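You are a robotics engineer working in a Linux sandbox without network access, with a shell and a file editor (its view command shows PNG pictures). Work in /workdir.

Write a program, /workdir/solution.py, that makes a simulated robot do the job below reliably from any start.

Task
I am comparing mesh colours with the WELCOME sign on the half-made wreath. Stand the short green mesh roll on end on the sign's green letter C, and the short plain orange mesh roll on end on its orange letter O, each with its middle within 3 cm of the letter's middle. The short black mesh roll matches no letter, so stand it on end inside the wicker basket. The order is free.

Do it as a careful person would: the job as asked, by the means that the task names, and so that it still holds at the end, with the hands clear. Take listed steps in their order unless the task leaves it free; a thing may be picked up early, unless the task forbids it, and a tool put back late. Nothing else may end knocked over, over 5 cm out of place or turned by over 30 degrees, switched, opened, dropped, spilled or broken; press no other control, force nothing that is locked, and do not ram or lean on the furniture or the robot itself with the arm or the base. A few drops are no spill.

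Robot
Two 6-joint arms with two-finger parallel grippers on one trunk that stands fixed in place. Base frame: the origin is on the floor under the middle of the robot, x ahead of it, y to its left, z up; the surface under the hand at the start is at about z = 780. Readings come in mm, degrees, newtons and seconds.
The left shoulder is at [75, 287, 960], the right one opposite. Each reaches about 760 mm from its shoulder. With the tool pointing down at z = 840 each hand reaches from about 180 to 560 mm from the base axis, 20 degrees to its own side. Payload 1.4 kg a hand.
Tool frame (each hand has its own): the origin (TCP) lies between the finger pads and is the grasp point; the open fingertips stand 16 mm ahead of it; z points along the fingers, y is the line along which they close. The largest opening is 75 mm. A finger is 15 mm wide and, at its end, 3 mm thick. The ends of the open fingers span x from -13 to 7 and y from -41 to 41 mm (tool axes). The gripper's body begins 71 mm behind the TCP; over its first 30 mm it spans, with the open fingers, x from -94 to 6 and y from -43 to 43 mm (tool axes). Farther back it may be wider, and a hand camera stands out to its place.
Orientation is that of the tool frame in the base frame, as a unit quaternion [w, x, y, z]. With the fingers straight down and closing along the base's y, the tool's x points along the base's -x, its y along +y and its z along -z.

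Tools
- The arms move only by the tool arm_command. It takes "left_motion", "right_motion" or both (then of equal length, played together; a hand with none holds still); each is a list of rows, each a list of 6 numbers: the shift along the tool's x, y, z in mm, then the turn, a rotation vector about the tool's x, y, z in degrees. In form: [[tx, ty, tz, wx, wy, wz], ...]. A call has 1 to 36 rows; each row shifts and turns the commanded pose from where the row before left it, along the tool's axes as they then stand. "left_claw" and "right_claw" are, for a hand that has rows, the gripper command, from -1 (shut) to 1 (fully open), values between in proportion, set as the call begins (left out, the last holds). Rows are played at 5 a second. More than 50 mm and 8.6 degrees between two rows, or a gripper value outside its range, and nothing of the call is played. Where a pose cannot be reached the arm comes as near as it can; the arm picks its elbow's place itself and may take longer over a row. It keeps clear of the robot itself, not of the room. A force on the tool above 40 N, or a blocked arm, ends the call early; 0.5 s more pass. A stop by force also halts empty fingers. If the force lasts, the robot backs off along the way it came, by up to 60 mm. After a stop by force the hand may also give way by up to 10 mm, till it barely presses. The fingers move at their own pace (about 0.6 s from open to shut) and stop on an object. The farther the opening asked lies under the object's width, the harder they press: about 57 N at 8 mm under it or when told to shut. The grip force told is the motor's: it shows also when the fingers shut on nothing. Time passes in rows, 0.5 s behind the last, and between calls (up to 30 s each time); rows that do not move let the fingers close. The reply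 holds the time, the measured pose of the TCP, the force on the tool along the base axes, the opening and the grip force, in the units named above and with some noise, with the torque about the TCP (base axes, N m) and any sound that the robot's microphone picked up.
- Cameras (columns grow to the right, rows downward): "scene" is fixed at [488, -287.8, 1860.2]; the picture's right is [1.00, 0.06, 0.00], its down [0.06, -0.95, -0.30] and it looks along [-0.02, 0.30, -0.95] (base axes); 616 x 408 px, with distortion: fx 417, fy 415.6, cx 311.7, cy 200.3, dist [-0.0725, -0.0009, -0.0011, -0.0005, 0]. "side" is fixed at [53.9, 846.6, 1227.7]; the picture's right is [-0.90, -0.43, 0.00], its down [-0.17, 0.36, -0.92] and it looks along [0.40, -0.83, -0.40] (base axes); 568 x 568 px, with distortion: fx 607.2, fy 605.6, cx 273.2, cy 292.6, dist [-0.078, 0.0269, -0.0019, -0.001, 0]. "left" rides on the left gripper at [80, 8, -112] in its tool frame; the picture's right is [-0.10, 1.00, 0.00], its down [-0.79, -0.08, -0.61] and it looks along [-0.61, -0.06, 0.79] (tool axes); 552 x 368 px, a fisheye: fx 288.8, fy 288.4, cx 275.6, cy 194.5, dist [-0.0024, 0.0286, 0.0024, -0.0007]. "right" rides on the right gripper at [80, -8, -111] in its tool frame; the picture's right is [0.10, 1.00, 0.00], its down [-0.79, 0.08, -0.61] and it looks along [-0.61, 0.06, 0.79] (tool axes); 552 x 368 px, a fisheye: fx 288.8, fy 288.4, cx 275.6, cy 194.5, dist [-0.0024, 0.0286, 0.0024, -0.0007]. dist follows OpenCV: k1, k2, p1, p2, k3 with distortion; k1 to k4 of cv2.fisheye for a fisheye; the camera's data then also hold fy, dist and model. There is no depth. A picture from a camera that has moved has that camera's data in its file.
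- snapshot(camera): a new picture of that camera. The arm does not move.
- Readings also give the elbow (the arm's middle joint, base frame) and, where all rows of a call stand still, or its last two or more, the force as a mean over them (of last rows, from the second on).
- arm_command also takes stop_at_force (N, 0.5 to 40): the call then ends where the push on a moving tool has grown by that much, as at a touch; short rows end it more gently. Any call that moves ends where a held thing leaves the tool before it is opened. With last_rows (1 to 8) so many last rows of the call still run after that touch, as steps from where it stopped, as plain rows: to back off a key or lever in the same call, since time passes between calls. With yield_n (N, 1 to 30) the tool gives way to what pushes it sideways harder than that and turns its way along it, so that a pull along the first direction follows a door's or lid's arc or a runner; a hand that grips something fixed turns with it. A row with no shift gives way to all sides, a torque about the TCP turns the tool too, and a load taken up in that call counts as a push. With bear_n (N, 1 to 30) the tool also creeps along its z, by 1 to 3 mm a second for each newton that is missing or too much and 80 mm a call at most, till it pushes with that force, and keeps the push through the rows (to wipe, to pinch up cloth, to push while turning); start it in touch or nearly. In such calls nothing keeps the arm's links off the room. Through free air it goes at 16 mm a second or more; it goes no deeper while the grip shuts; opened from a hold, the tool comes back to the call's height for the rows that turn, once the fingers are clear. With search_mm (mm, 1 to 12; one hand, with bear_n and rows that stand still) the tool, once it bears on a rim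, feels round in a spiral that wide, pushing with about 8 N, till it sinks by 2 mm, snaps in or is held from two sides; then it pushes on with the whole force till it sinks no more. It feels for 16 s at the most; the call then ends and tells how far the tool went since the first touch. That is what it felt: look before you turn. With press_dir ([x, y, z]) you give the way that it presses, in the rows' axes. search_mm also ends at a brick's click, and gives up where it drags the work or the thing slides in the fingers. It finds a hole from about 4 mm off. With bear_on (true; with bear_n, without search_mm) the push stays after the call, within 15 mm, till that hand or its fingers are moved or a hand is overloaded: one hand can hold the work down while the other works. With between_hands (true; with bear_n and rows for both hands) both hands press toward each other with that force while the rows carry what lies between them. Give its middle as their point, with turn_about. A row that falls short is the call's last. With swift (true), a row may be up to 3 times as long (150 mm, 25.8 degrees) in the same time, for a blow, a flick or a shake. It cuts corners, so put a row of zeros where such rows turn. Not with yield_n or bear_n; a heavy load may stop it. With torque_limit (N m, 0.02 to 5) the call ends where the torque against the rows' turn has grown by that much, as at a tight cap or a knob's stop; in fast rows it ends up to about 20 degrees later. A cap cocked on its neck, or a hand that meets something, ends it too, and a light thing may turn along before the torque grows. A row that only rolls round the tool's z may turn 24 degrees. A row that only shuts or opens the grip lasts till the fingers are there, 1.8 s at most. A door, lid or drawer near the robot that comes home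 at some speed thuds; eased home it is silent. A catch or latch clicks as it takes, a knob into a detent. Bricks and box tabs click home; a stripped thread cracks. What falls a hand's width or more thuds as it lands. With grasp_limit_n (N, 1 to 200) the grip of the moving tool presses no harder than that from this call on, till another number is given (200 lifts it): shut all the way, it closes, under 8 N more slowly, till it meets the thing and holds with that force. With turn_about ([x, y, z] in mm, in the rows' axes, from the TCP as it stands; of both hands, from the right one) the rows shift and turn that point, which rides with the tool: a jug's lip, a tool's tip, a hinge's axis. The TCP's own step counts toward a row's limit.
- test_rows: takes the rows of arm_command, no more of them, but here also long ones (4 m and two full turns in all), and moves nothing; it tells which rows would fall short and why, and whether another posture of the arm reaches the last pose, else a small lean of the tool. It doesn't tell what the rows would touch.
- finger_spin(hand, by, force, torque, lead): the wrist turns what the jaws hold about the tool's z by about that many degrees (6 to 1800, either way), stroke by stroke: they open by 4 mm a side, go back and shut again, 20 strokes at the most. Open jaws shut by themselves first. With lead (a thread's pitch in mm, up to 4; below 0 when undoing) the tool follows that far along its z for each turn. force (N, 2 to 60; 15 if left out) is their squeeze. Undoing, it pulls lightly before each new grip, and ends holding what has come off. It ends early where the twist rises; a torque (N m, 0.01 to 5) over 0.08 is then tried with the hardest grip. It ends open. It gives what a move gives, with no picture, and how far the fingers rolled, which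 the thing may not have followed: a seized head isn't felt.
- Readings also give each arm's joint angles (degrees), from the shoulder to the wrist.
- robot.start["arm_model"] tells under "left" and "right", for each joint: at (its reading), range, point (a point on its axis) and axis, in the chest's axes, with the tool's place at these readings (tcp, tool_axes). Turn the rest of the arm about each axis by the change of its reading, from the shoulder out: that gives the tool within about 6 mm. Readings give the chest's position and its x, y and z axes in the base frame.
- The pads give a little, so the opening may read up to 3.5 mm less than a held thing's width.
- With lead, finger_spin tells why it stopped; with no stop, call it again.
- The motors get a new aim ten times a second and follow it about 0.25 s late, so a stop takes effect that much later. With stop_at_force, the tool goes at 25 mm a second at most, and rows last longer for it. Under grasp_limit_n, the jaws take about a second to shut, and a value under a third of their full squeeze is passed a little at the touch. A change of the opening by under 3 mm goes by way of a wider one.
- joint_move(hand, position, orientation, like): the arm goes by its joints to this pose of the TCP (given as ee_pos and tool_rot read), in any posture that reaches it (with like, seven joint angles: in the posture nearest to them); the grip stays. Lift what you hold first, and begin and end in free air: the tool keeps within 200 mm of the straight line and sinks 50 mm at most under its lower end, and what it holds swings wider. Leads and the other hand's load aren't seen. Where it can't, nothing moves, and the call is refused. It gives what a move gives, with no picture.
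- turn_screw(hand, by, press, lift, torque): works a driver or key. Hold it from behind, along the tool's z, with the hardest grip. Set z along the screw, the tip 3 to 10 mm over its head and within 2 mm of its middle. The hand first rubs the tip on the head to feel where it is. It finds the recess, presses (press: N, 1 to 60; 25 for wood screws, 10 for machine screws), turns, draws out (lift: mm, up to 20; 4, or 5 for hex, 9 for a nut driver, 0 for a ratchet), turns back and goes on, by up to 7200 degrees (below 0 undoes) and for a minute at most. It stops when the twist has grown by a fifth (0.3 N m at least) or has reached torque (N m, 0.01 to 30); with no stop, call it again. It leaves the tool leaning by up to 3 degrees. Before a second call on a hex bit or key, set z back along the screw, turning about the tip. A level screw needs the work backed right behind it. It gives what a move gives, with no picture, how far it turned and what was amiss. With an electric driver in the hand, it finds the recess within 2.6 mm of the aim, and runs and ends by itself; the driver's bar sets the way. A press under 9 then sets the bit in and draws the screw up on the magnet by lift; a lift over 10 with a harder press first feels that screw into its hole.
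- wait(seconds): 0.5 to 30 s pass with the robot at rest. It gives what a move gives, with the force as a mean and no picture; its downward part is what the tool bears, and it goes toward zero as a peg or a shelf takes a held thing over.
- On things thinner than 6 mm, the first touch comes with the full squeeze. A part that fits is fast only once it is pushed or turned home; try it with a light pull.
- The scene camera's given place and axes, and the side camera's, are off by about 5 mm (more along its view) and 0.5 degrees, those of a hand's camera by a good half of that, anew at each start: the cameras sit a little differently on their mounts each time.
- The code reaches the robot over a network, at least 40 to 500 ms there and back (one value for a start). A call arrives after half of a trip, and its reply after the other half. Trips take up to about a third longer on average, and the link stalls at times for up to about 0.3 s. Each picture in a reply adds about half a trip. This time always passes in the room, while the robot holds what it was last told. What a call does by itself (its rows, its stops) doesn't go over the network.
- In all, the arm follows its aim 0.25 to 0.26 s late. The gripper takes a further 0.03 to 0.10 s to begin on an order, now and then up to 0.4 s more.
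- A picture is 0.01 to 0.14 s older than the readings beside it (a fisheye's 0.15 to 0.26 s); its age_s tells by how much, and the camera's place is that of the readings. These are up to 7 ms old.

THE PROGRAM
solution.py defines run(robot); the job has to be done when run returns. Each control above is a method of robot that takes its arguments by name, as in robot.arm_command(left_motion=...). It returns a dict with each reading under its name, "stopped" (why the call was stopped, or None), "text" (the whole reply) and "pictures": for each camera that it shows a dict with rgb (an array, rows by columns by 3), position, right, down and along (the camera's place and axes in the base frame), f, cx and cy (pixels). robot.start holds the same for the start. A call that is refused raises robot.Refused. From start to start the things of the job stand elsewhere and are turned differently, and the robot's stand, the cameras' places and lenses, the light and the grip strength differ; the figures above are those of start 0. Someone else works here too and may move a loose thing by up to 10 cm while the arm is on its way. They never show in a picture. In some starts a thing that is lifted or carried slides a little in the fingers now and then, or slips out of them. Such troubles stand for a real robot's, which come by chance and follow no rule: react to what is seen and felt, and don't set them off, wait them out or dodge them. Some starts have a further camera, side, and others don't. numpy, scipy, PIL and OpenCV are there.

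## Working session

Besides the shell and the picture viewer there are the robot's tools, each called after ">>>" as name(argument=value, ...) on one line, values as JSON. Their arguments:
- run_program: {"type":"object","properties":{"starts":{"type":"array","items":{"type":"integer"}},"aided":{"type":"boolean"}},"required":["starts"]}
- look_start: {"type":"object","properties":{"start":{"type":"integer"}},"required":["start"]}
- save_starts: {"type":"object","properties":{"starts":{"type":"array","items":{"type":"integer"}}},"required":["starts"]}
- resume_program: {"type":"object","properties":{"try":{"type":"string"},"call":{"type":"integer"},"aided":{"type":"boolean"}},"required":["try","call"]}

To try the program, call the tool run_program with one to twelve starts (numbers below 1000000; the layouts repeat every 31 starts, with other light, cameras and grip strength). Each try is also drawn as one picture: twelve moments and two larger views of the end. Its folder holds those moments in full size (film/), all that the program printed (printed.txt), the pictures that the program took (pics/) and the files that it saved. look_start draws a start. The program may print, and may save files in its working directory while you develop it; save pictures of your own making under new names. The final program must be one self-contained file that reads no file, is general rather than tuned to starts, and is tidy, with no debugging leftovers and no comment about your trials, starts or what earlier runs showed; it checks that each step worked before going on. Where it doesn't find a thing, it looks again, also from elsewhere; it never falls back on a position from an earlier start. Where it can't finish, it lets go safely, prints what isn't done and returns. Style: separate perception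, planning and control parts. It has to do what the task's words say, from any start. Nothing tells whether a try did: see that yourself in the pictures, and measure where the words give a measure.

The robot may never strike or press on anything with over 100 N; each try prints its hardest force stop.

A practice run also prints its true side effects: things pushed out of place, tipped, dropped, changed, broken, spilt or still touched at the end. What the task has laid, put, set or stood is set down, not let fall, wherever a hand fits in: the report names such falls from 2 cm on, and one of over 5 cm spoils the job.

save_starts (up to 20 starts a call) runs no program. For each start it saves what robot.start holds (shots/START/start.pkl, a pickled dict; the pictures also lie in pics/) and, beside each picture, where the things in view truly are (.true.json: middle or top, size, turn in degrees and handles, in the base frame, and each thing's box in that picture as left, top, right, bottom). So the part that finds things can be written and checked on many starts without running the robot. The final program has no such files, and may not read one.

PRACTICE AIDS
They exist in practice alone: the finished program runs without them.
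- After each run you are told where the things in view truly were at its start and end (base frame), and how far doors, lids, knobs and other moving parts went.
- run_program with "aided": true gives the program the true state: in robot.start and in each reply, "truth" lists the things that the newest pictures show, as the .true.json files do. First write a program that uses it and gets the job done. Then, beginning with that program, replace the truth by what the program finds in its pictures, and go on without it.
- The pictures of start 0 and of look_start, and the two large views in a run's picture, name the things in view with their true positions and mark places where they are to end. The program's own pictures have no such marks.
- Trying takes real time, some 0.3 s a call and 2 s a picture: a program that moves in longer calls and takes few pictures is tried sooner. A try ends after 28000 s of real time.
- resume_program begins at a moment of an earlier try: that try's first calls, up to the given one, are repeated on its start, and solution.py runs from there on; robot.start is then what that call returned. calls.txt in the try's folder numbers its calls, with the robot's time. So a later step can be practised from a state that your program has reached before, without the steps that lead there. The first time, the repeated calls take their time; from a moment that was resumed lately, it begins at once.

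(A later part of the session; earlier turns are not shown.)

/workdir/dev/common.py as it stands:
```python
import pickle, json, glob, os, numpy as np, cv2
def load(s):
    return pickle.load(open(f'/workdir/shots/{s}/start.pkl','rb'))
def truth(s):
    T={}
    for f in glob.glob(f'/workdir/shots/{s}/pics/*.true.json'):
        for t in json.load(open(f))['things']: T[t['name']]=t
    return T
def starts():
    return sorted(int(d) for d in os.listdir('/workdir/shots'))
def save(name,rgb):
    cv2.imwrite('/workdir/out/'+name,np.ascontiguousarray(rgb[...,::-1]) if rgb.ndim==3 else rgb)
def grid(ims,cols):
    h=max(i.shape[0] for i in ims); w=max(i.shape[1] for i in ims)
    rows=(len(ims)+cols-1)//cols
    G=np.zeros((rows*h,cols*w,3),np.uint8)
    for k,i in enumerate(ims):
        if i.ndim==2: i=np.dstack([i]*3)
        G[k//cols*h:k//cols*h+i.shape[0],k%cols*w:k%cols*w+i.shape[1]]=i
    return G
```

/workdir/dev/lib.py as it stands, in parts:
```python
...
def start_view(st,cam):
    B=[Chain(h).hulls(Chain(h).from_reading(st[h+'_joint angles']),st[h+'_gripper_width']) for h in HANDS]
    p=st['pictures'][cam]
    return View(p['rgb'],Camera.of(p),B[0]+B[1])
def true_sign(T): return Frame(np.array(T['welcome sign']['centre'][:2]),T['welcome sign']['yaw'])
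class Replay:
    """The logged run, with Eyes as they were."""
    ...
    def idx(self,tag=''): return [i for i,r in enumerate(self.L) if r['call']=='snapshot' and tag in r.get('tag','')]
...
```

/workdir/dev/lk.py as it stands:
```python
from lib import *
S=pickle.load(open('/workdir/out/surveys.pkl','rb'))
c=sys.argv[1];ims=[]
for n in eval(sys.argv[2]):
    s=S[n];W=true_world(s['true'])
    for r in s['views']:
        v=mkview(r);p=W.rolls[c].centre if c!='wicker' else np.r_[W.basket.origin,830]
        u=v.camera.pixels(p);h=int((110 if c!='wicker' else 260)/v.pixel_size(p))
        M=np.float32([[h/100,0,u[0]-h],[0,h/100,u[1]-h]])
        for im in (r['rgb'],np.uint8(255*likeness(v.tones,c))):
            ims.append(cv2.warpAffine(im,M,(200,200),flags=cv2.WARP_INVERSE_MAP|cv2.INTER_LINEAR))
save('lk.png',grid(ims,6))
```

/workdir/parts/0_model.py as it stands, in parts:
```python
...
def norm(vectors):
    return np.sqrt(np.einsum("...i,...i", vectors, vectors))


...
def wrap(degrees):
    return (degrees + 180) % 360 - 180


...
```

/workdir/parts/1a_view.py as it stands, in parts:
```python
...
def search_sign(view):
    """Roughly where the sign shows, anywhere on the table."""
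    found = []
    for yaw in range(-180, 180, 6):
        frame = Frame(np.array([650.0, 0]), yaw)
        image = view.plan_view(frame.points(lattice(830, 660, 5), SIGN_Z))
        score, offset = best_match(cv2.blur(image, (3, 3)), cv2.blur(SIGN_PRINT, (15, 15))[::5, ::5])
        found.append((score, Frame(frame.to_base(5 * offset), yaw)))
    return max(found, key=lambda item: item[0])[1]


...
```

View /workdir/out/sc.png

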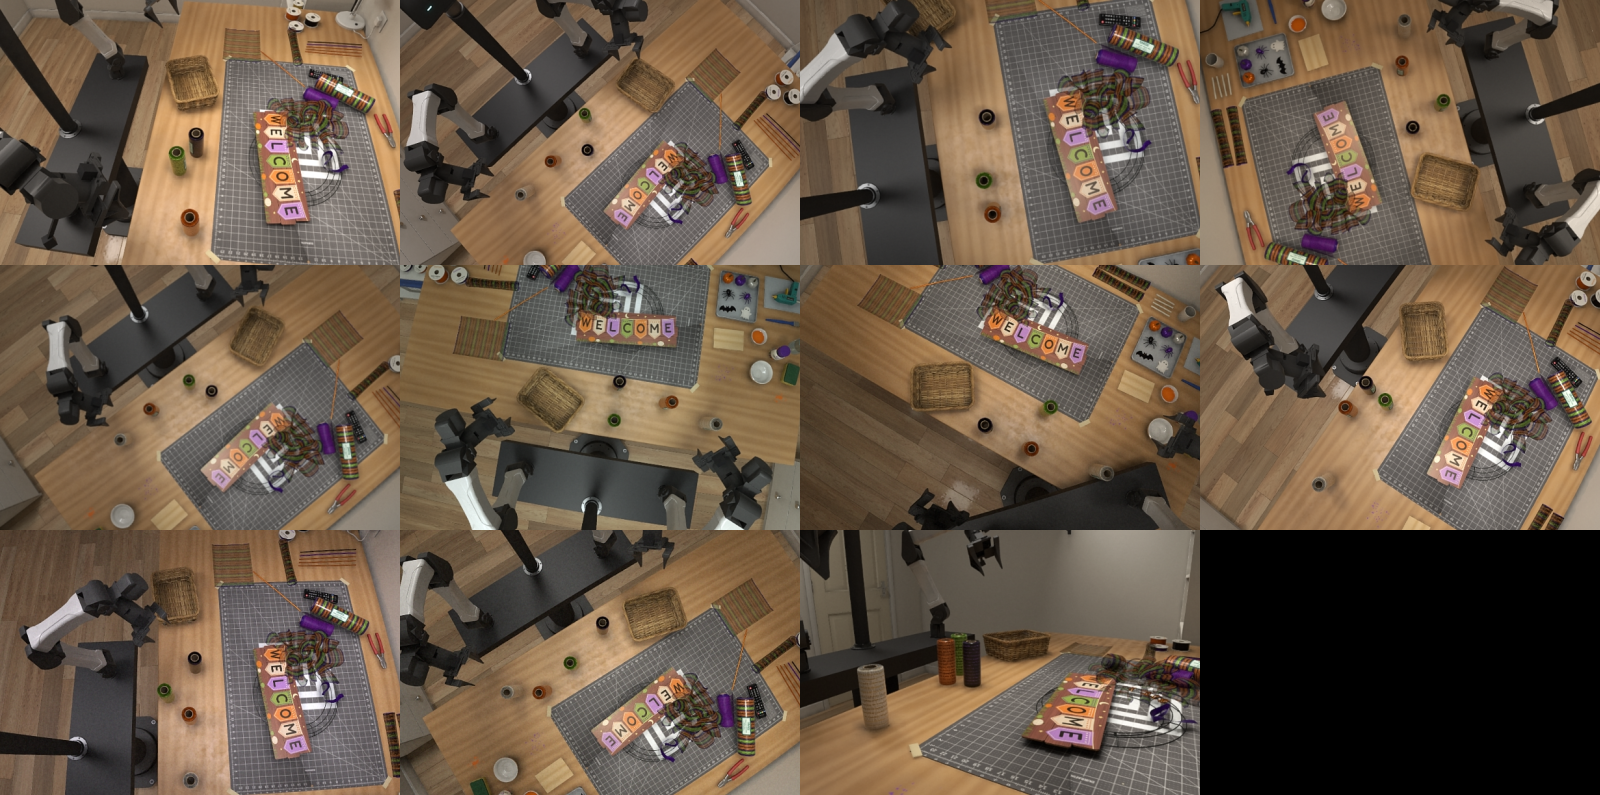

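```bash
cd /workdir/dev && python3 - <<'E'
from lib import *
A=[]
for d in sorted(glob.glob('/workdir/runs/009*')+glob.glob('/workdir/runs/010*')):
    if not os.path.exists(d+'/log.pkl'): continue
    R=Replay(os.path.basename(d));c=R.L[R.idx('')[-1]]['chains']
    A.append(np.r_[c['left'][0],c['left'][1],c['right'][0],c['right'][1]])
A=np.array(A);print(A[:6]);print(A.mean(0));print(A.std(0))
E
```

```text
[[  0.7   0.2   0.1   4.1  -1.3   0.9  10.    5.   -0.3  -0.2   0.1  -0.1  -0.9   0.9   0.6  -7.7  -3.3   4.5]
 [  0.3   0.2   0.    0.5  -0.6  -1.4  -5.8   4.9   1.2   0.    0.   -0.1  -0.3   0.6   2.2  -4.3  -6.1   5.6]
 [  0.8   0.3   0.1   2.1  -3.4   3.6   7.   10.    0.3   0.3  -0.   -0.1  -2.5   0.7   3.4 -13.6  -8.4   3.5]
 [ -0.1   0.   -0.1  -1.3   0.   -1.4 -10.1   2.9   6.3  -0.    0.1  -0.   -1.7   0.4   0.1  -6.7  -5.9   2.7]
 [ -0.2   0.3   0.    1.2   1.6   1.2  -1.2   0.4   0.3  -0.1   0.   -0.    0.5   0.6   0.6  -2.2  -1.2   3.4]
 [ -0.1   0.2   0.1   5.    1.6   3.3  13.9  -4.    1.6  -0.1   0.1  -0.   -0.6  -0.1  -0.4  -8.8  -1.8   3. ]]
[ 0.1  0.1 -0.   0.2  0.   0.9 -3.1  0.9  2.2 -0.   0.1 -0.  -0.3  0.3  0.9 -4.5 -4.4  2.9]
[ 0.3  0.1  0.   2.3  1.4  2.4  8.9  4.1  1.7  0.2  0.1  0.   1.6  1.1  2.2  6.5  3.7  1.5]
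```

>>> save_starts(starts=[100,101,102,103,104,105,106,107,108,109,110,111,112,113,114,115,116,117,118,119])

```text
shots/100: start.pkl, pics/000_scene.true.json, pics/000_right.true.json, pics/000_left.true.json, pics/000_side.true.json
shots/101: start.pkl, pics/000_scene.true.json, pics/000_right.true.json, pics/000_left.true.json, pics/000_side.true.json
shots/102: start.pkl, pics/000_scene.true.json, pics/000_right.true.json, pics/000_left.true.json, pics/000_side.true.json
shots/103: start.pkl, pics/000_scene.true.json, pics/000_right.true.json, pics/000_left.true.json, pics/000_side.true.json
shots/104: start.pkl, pics/000_scene.true.json, pics/000_right.true.json, pics/000_left.true.json, pics/000_side.true.json
shots/105: start.pkl, pics/000_scene.true.json, pics/000_right.true.json, pics/000_left.true.json, pics/000_side.true.json
shots/106: start.pkl, pics/000_scene.true.json, pics/000_right.true.json, pics/000_left.true.json, pics/000_side.true.json
shots/107: start.pkl, pics/000_scene.true.json, pics/000_right.true.json, pics/000_left.true.json, pics/000_side.true.json
shots/108: start.pkl, pics/000_scene.true.json, pics/000_right.true.json, pics/000_left.true.json, pics/000_side.true.json
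shots/109: start.pkl, pics/000_scene.true.json, pics/000_right.true.json, pics/000_left.true.json, pics/000_side.true.json
shots/110: start.pkl, pics/000_scene.true.json, pics/000_right.true.json, pics/000_left.true.json, pics/000_side.true.json
shots/111: start.pkl, pics/000_scene.true.json, pics/000_right.true.json, pics/000_left.true.json, pics/000_side.true.json
shots/112: start.pkl, pics/000_scene.true.json, pics/000_right.true.json, pics/000_left.true.json, pics/000_side.true.json
shots/113: start.pkl, pics/000_scene.true.json, pics/000_right.true.json, pics/000_left.true.json, pics/000_side.true.json
shots/114: start.pkl, pics/000_scene.true.json, pics/000_right.true.json, pics/000_left.true.json, pics/000_side.true.json
shots/115: start.pkl, pics/000_scene.true.json, pics/000_right.true.json, pics/000_left.true.json, pics/000_side.true.json
shots/116: start.pkl, pics/000_scene.true.json, pics/000_right.true.json, pics/000_left.true.json, pics/000_side.true.json
shots/117: start.pkl, pics/000_scene.true.json, pics/000_right.true.json, pics/000_left.true.json, pics/000_side.true.json
shots/118: start.pkl, pics/000_scene.true.json, pics/000_right.true.json, pics/000_left.true.json, pics/000_side.true.json
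shots/119: start.pkl, pics/000_scene.true.json, pics/000_right.true.json, pics/000_left.true.json, pics/000_side.true.json
```

>>> save_starts(starts=[120,121,122,123,124,125,126,127,128,129,130,131,132,133,134,135,136,137,138,139])

```text
shots/120: start.pkl, pics/000_scene.true.json, pics/000_right.true.json, pics/000_left.true.json, pics/000_side.true.json
shots/121: start.pkl, pics/000_scene.true.json, pics/000_right.true.json, pics/000_left.true.json, pics/000_side.true.json
shots/122: start.pkl, pics/000_scene.true.json, pics/000_right.true.json, pics/000_left.true.json, pics/000_side.true.json
shots/123: start.pkl, pics/000_scene.true.json, pics/000_right.true.json, pics/000_left.true.json, pics/000_side.true.json
start 124: the simulator could not run this start; take another
shots/125: start.pkl, pics/000_scene.true.json, pics/000_right.true.json, pics/000_left.true.json, pics/000_side.true.json
shots/126: start.pkl, pics/000_scene.true.json, pics/000_right.true.json, pics/000_left.true.json, pics/000_side.true.json
start 127: the simulator could not run this start; take another
shots/128: start.pkl, pics/000_scene.true.json, pics/000_right.true.json, pics/000_left.true.json, pics/000_side.true.json
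shots/129: start.pkl, pics/000_scene.true.json, pics/000_right.true.json, pics/000_left.true.json, pics/000_side.true.json
shots/130: start.pkl, pics/000_scene.true.json, pics/000_right.true.json, pics/000_left.true.json, pics/000_side.true.json
shots/131: start.pkl, pics/000_scene.true.json, pics/000_right.true.json, pics/000_left.true.json, pics/000_side.true.json
shots/132: start.pkl, pics/000_scene.true.json, pics/000_right.true.json, pics/000_left.true.json, pics/000_side.true.json
shots/133: start.pkl, pics/000_scene.true.json, pics/000_right.true.json, pics/000_left.true.json, pics/000_side.true.json
shots/134: start.pkl, pics/000_scene.true.json, pics/000_right.true.json, pics/000_left.true.json, pics/000_side.true.json
shots/135: start.pkl, pics/000_scene.true.json, pics/000_right.true.json, pics/000_left.true.json, pics/000_side.true.json
shots/136: start.pkl, pics/000_scene.true.json, pics/000_right.true.json, pics/000_left.true.json, pics/000_side.true.json
shots/137: start.pkl, pics/000_scene.true.json, pics/000_right.true.json, pics/000_left.true.json, pics/000_side.true.json
shots/138: start.pkl, pics/000_scene.true.json, pics/000_right.true.json, pics/000_left.true.json, pics/000_side.true.json
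shots/139: start.pkl, pics/000_scene.true.json, pics/000_right.true.json, pics/000_left.true.json, pics/000_side.true.json
```

>>> save_starts(starts=[140,141,142,143,144,145,146,147,148,149,150,151,152,153,154,155,156,157,158,159])

```text
shots/140: start.pkl, pics/000_scene.true.json, pics/000_right.true.json, pics/000_left.true.json, pics/000_side.true.json
shots/141: start.pkl, pics/000_scene.true.json, pics/000_right.true.json, pics/000_left.true.json, pics/000_side.true.json
shots/142: start.pkl, pics/000_scene.true.json, pics/000_right.true.json, pics/000_left.true.json, pics/000_side.true.json
shots/143: start.pkl, pics/000_scene.true.json, pics/000_right.true.json, pics/000_left.true.json, pics/000_side.true.json
shots/144: start.pkl, pics/000_scene.true.json, pics/000_right.true.json, pics/000_left.true.json, pics/000_side.true.json
shots/145: start.pkl, pics/000_scene.true.json, pics/000_right.true.json, pics/000_left.true.json, pics/000_side.true.json
shots/146: start.pkl, pics/000_scene.true.json, pics/000_right.true.json, pics/000_left.true.json, pics/000_side.true.json
shots/147: start.pkl, pics/000_scene.true.json, pics/000_right.true.json, pics/000_left.true.json, pics/000_side.true.json
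shots/148: start.pkl, pics/000_scene.true.json, pics/000_right.true.json, pics/000_left.true.json, pics/000_side.true.json
shots/149: start.pkl, pics/000_scene.true.json, pics/000_right.true.json, pics/000_left.true.json, pics/000_side.true.json
shots/150: start.pkl, pics/000_scene.true.json, pics/000_right.true.json, pics/000_left.true.json, pics/000_side.true.json
shots/151: start.pkl, pics/000_scene.true.json, pics/000_right.true.json, pics/000_left.true.json, pics/000_side.true.json
shots/152: start.pkl, pics/000_scene.true.json, pics/000_right.true.json, pics/000_left.true.json, pics/000_side.true.json
shots/153: start.pkl, pics/000_scene.true.json, pics/000_right.true.json, pics/000_left.true.json, pics/000_side.true.json
shots/154: start.pkl, pics/000_scene.true.json, pics/000_right.true.json, pics/000_left.true.json, pics/000_side.true.json
shots/155: start.pkl, pics/000_scene.true.json, pics/000_right.true.json, pics/000_left.true.json, pics/000_side.true.json
shots/156: start.pkl, pics/000_scene.true.json, pics/000_right.true.json, pics/000_left.true.json, pics/000_side.true.json
shots/157: start.pkl, pics/000_scene.true.json, pics/000_right.true.json, pics/000_left.true.json, pics/000_side.true.json
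start 158: the simulator could not run this start; take another
shots/159: start.pkl, pics/000_scene.true.json, pics/000_right.true.json, pics/000_left.true.json, pics/000_side.true.json
```

```bash
cd /workdir && sed -i 's/    return max(found, key=lambda item: item\[0\])\[1\]$/    return max(found, key=lambda item: item[0])/' parts/1a_view.py && cd dev && cat > t_sign.py <<'E'
from lib import *
from multiprocessing import Pool
cv2.setNumThreads(1)
def one(s):
    st=load(s);T=truth(s);g=true_sign(T);o=[]
    for c in ('scene','side'):
        if c in st['pictures']:
            sc,f=search_sign(start_view(st,c));o.append([100*sc,*(f.origin-g.origin),wrap(f.yaw-g.yaw)])
        else: o.append([np.nan]*4)
    return s,np.array(o),np.array(st['pictures']['scene']['position']),st['pictures']['scene']['along'][2]
R=Pool(2).map(one,starts());ims=[]
for s,o,p,a in R:
    if a>-.85 or norm(o[0,1:3])>25 or o[0,0]<60:
        print(s,p,o[0],o[1])
        if s>99: ims.append(cv2.resize(load(s)['pictures']['scene']['rgb'],None,fx=.6,fy=.6,interpolation=cv2.INTER_AREA))
O=np.array([r[1] for r in R]);print('no side',np.isnan(O[:,1,0]).sum(),'of',len(O))
good=norm(O[...,1:3])<80
for k in (0,1): print(np.sort(O[good[:,k],k,0])[:10],np.sort(O[~good[:,k],k,0]))
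save('sc.png',grid(ims,4))
E
python3 t_sign.py
```

```text
4 [ 1007.6 -1045.5  2070.5] [ 82.1 -12.8   5.2   0. ] [56.1  3.7 -9.2  0. ]
16 [  688.4 -1440.7  2042. ] [87.2  6.  -1.7  0. ] [86.9 -2.1  3.1  0. ]
18 [ 596.1 -580.8 1698.1] [87.6 -2.5 20.1  0. ] [ 89.8   4.5   6.4   0. ]
22 [  915.6   706.   1431.7] [ 70.    3.4   7.9   0. ] [87.8 -1.2  7.6  0. ]
24 [ 673.6 -252.4 2303.5] [50.4 -9.1  6.3  0. ] [ 90.4  11.3   8.1   0. ]
26 [ 1023.2   660.8  1459.1] [61.5 -0.4 -3.9  0. ] [87.2  5.7 -1.3  0. ]
31 [  608.6    14.6  1913.2] [ 57.  -15.2   3.9   0. ] [ 85.9   1.5   9.3   0. ]
32 [ 693.6 -199.  2276.4] [55.7 -0.7 -6.8  0. ] [89.2 -5.9 13.2  0. ]
107 [ 389.6 -442.3 1742.6] [ 89.7   7.   10.6   0. ] [87.8  2.  -4.5  0. ]
115 [ 1176.2   527.   1425.1] [60.2 -4.6 -2.8  0. ] [ 86.4   3.2 -17.    0. ]
116 [ 827.  -144.1 2237.9] [ 50.3   1.2  24.3   0. ] [ 87.8  12.2 -16.8   0. ]
119 [ 488.  -549.6 1746.1] [ 88.4   8.2   8.8   0. ] [ 68.7  -2.  -29.1   0. ]
120 [  757.4 -1122.2  1328.3] [86.4 -2.2  2.   0. ] [ 87.9   9.9 -18.1   0. ]
132 [ 647.9 -782.3 1449.1] [87.1 -4.2 -0.3  0. ] [ 87.    9.5 -13.1   0. ]
134 [  849.    774.9  1214.5] [69.7 -5.5 -4.4  0. ] [86.6 -7.4 -8.2  0. ]
137 [  656.4    83.4  1977.2] [51.8  2.1 -6.4  0. ] [62.3 -9.5 -7.4  0. ]
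141 [ 648.6 -103.8 1896.1] [ 57.9   5.7   2.7   0. ] [ 89.2   0.1  12.8   0. ]
144 [  646.4    33.4  2268.7] [ 51.9   3.6   3.7   0. ] [ 81.8  -7.7 -14.8   0. ]
146 [ 494.3 -645.9 1739.6] [86.8 -6.5 -3.6  0. ] [ 88.4   3.2   4.5   0. ]
150 [ 1077.5   593.5  1474.8] [ 61.5   8.1   4.6   0. ] [70.2 -5.8  2.4  0. ]
155 [ 669.9  -47.9 1900. ] [ 58.9 -10.5  -4.7   0. ] [ 87.7  12.8   2.2   0. ]
159 [ 328.3 -454.4 1673.2] [ 89.8   0.5   4.1   0. ] [ 76.4   3.4 -16.4   0. ]
no side 0 of 96
[ 50.3  50.4  51.8  51.9  55.7  57.   57.9  58.9  60.2  61.2] []
[ 54.1  54.4  55.3  55.8  56.1  56.1  56.2  56.3  56.4  56.7] []
```

View /workdir/out/sc.png

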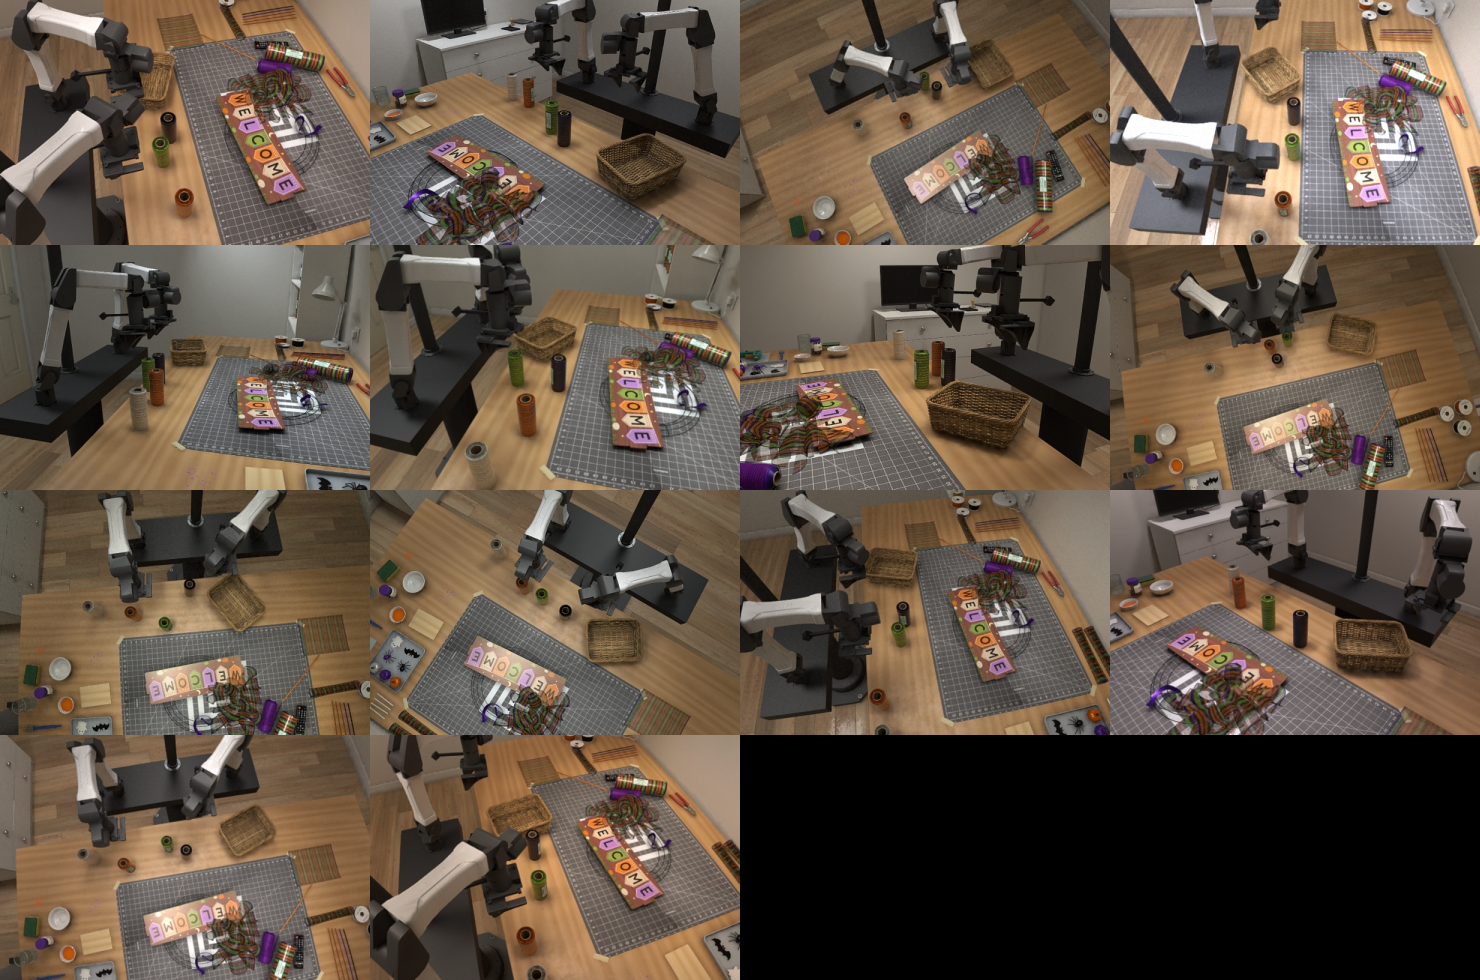

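```bash
cd /workdir/dev && python3 lk.py white "[0,6,9,27,33,39,54,66]"
```

```text
(no output)
```

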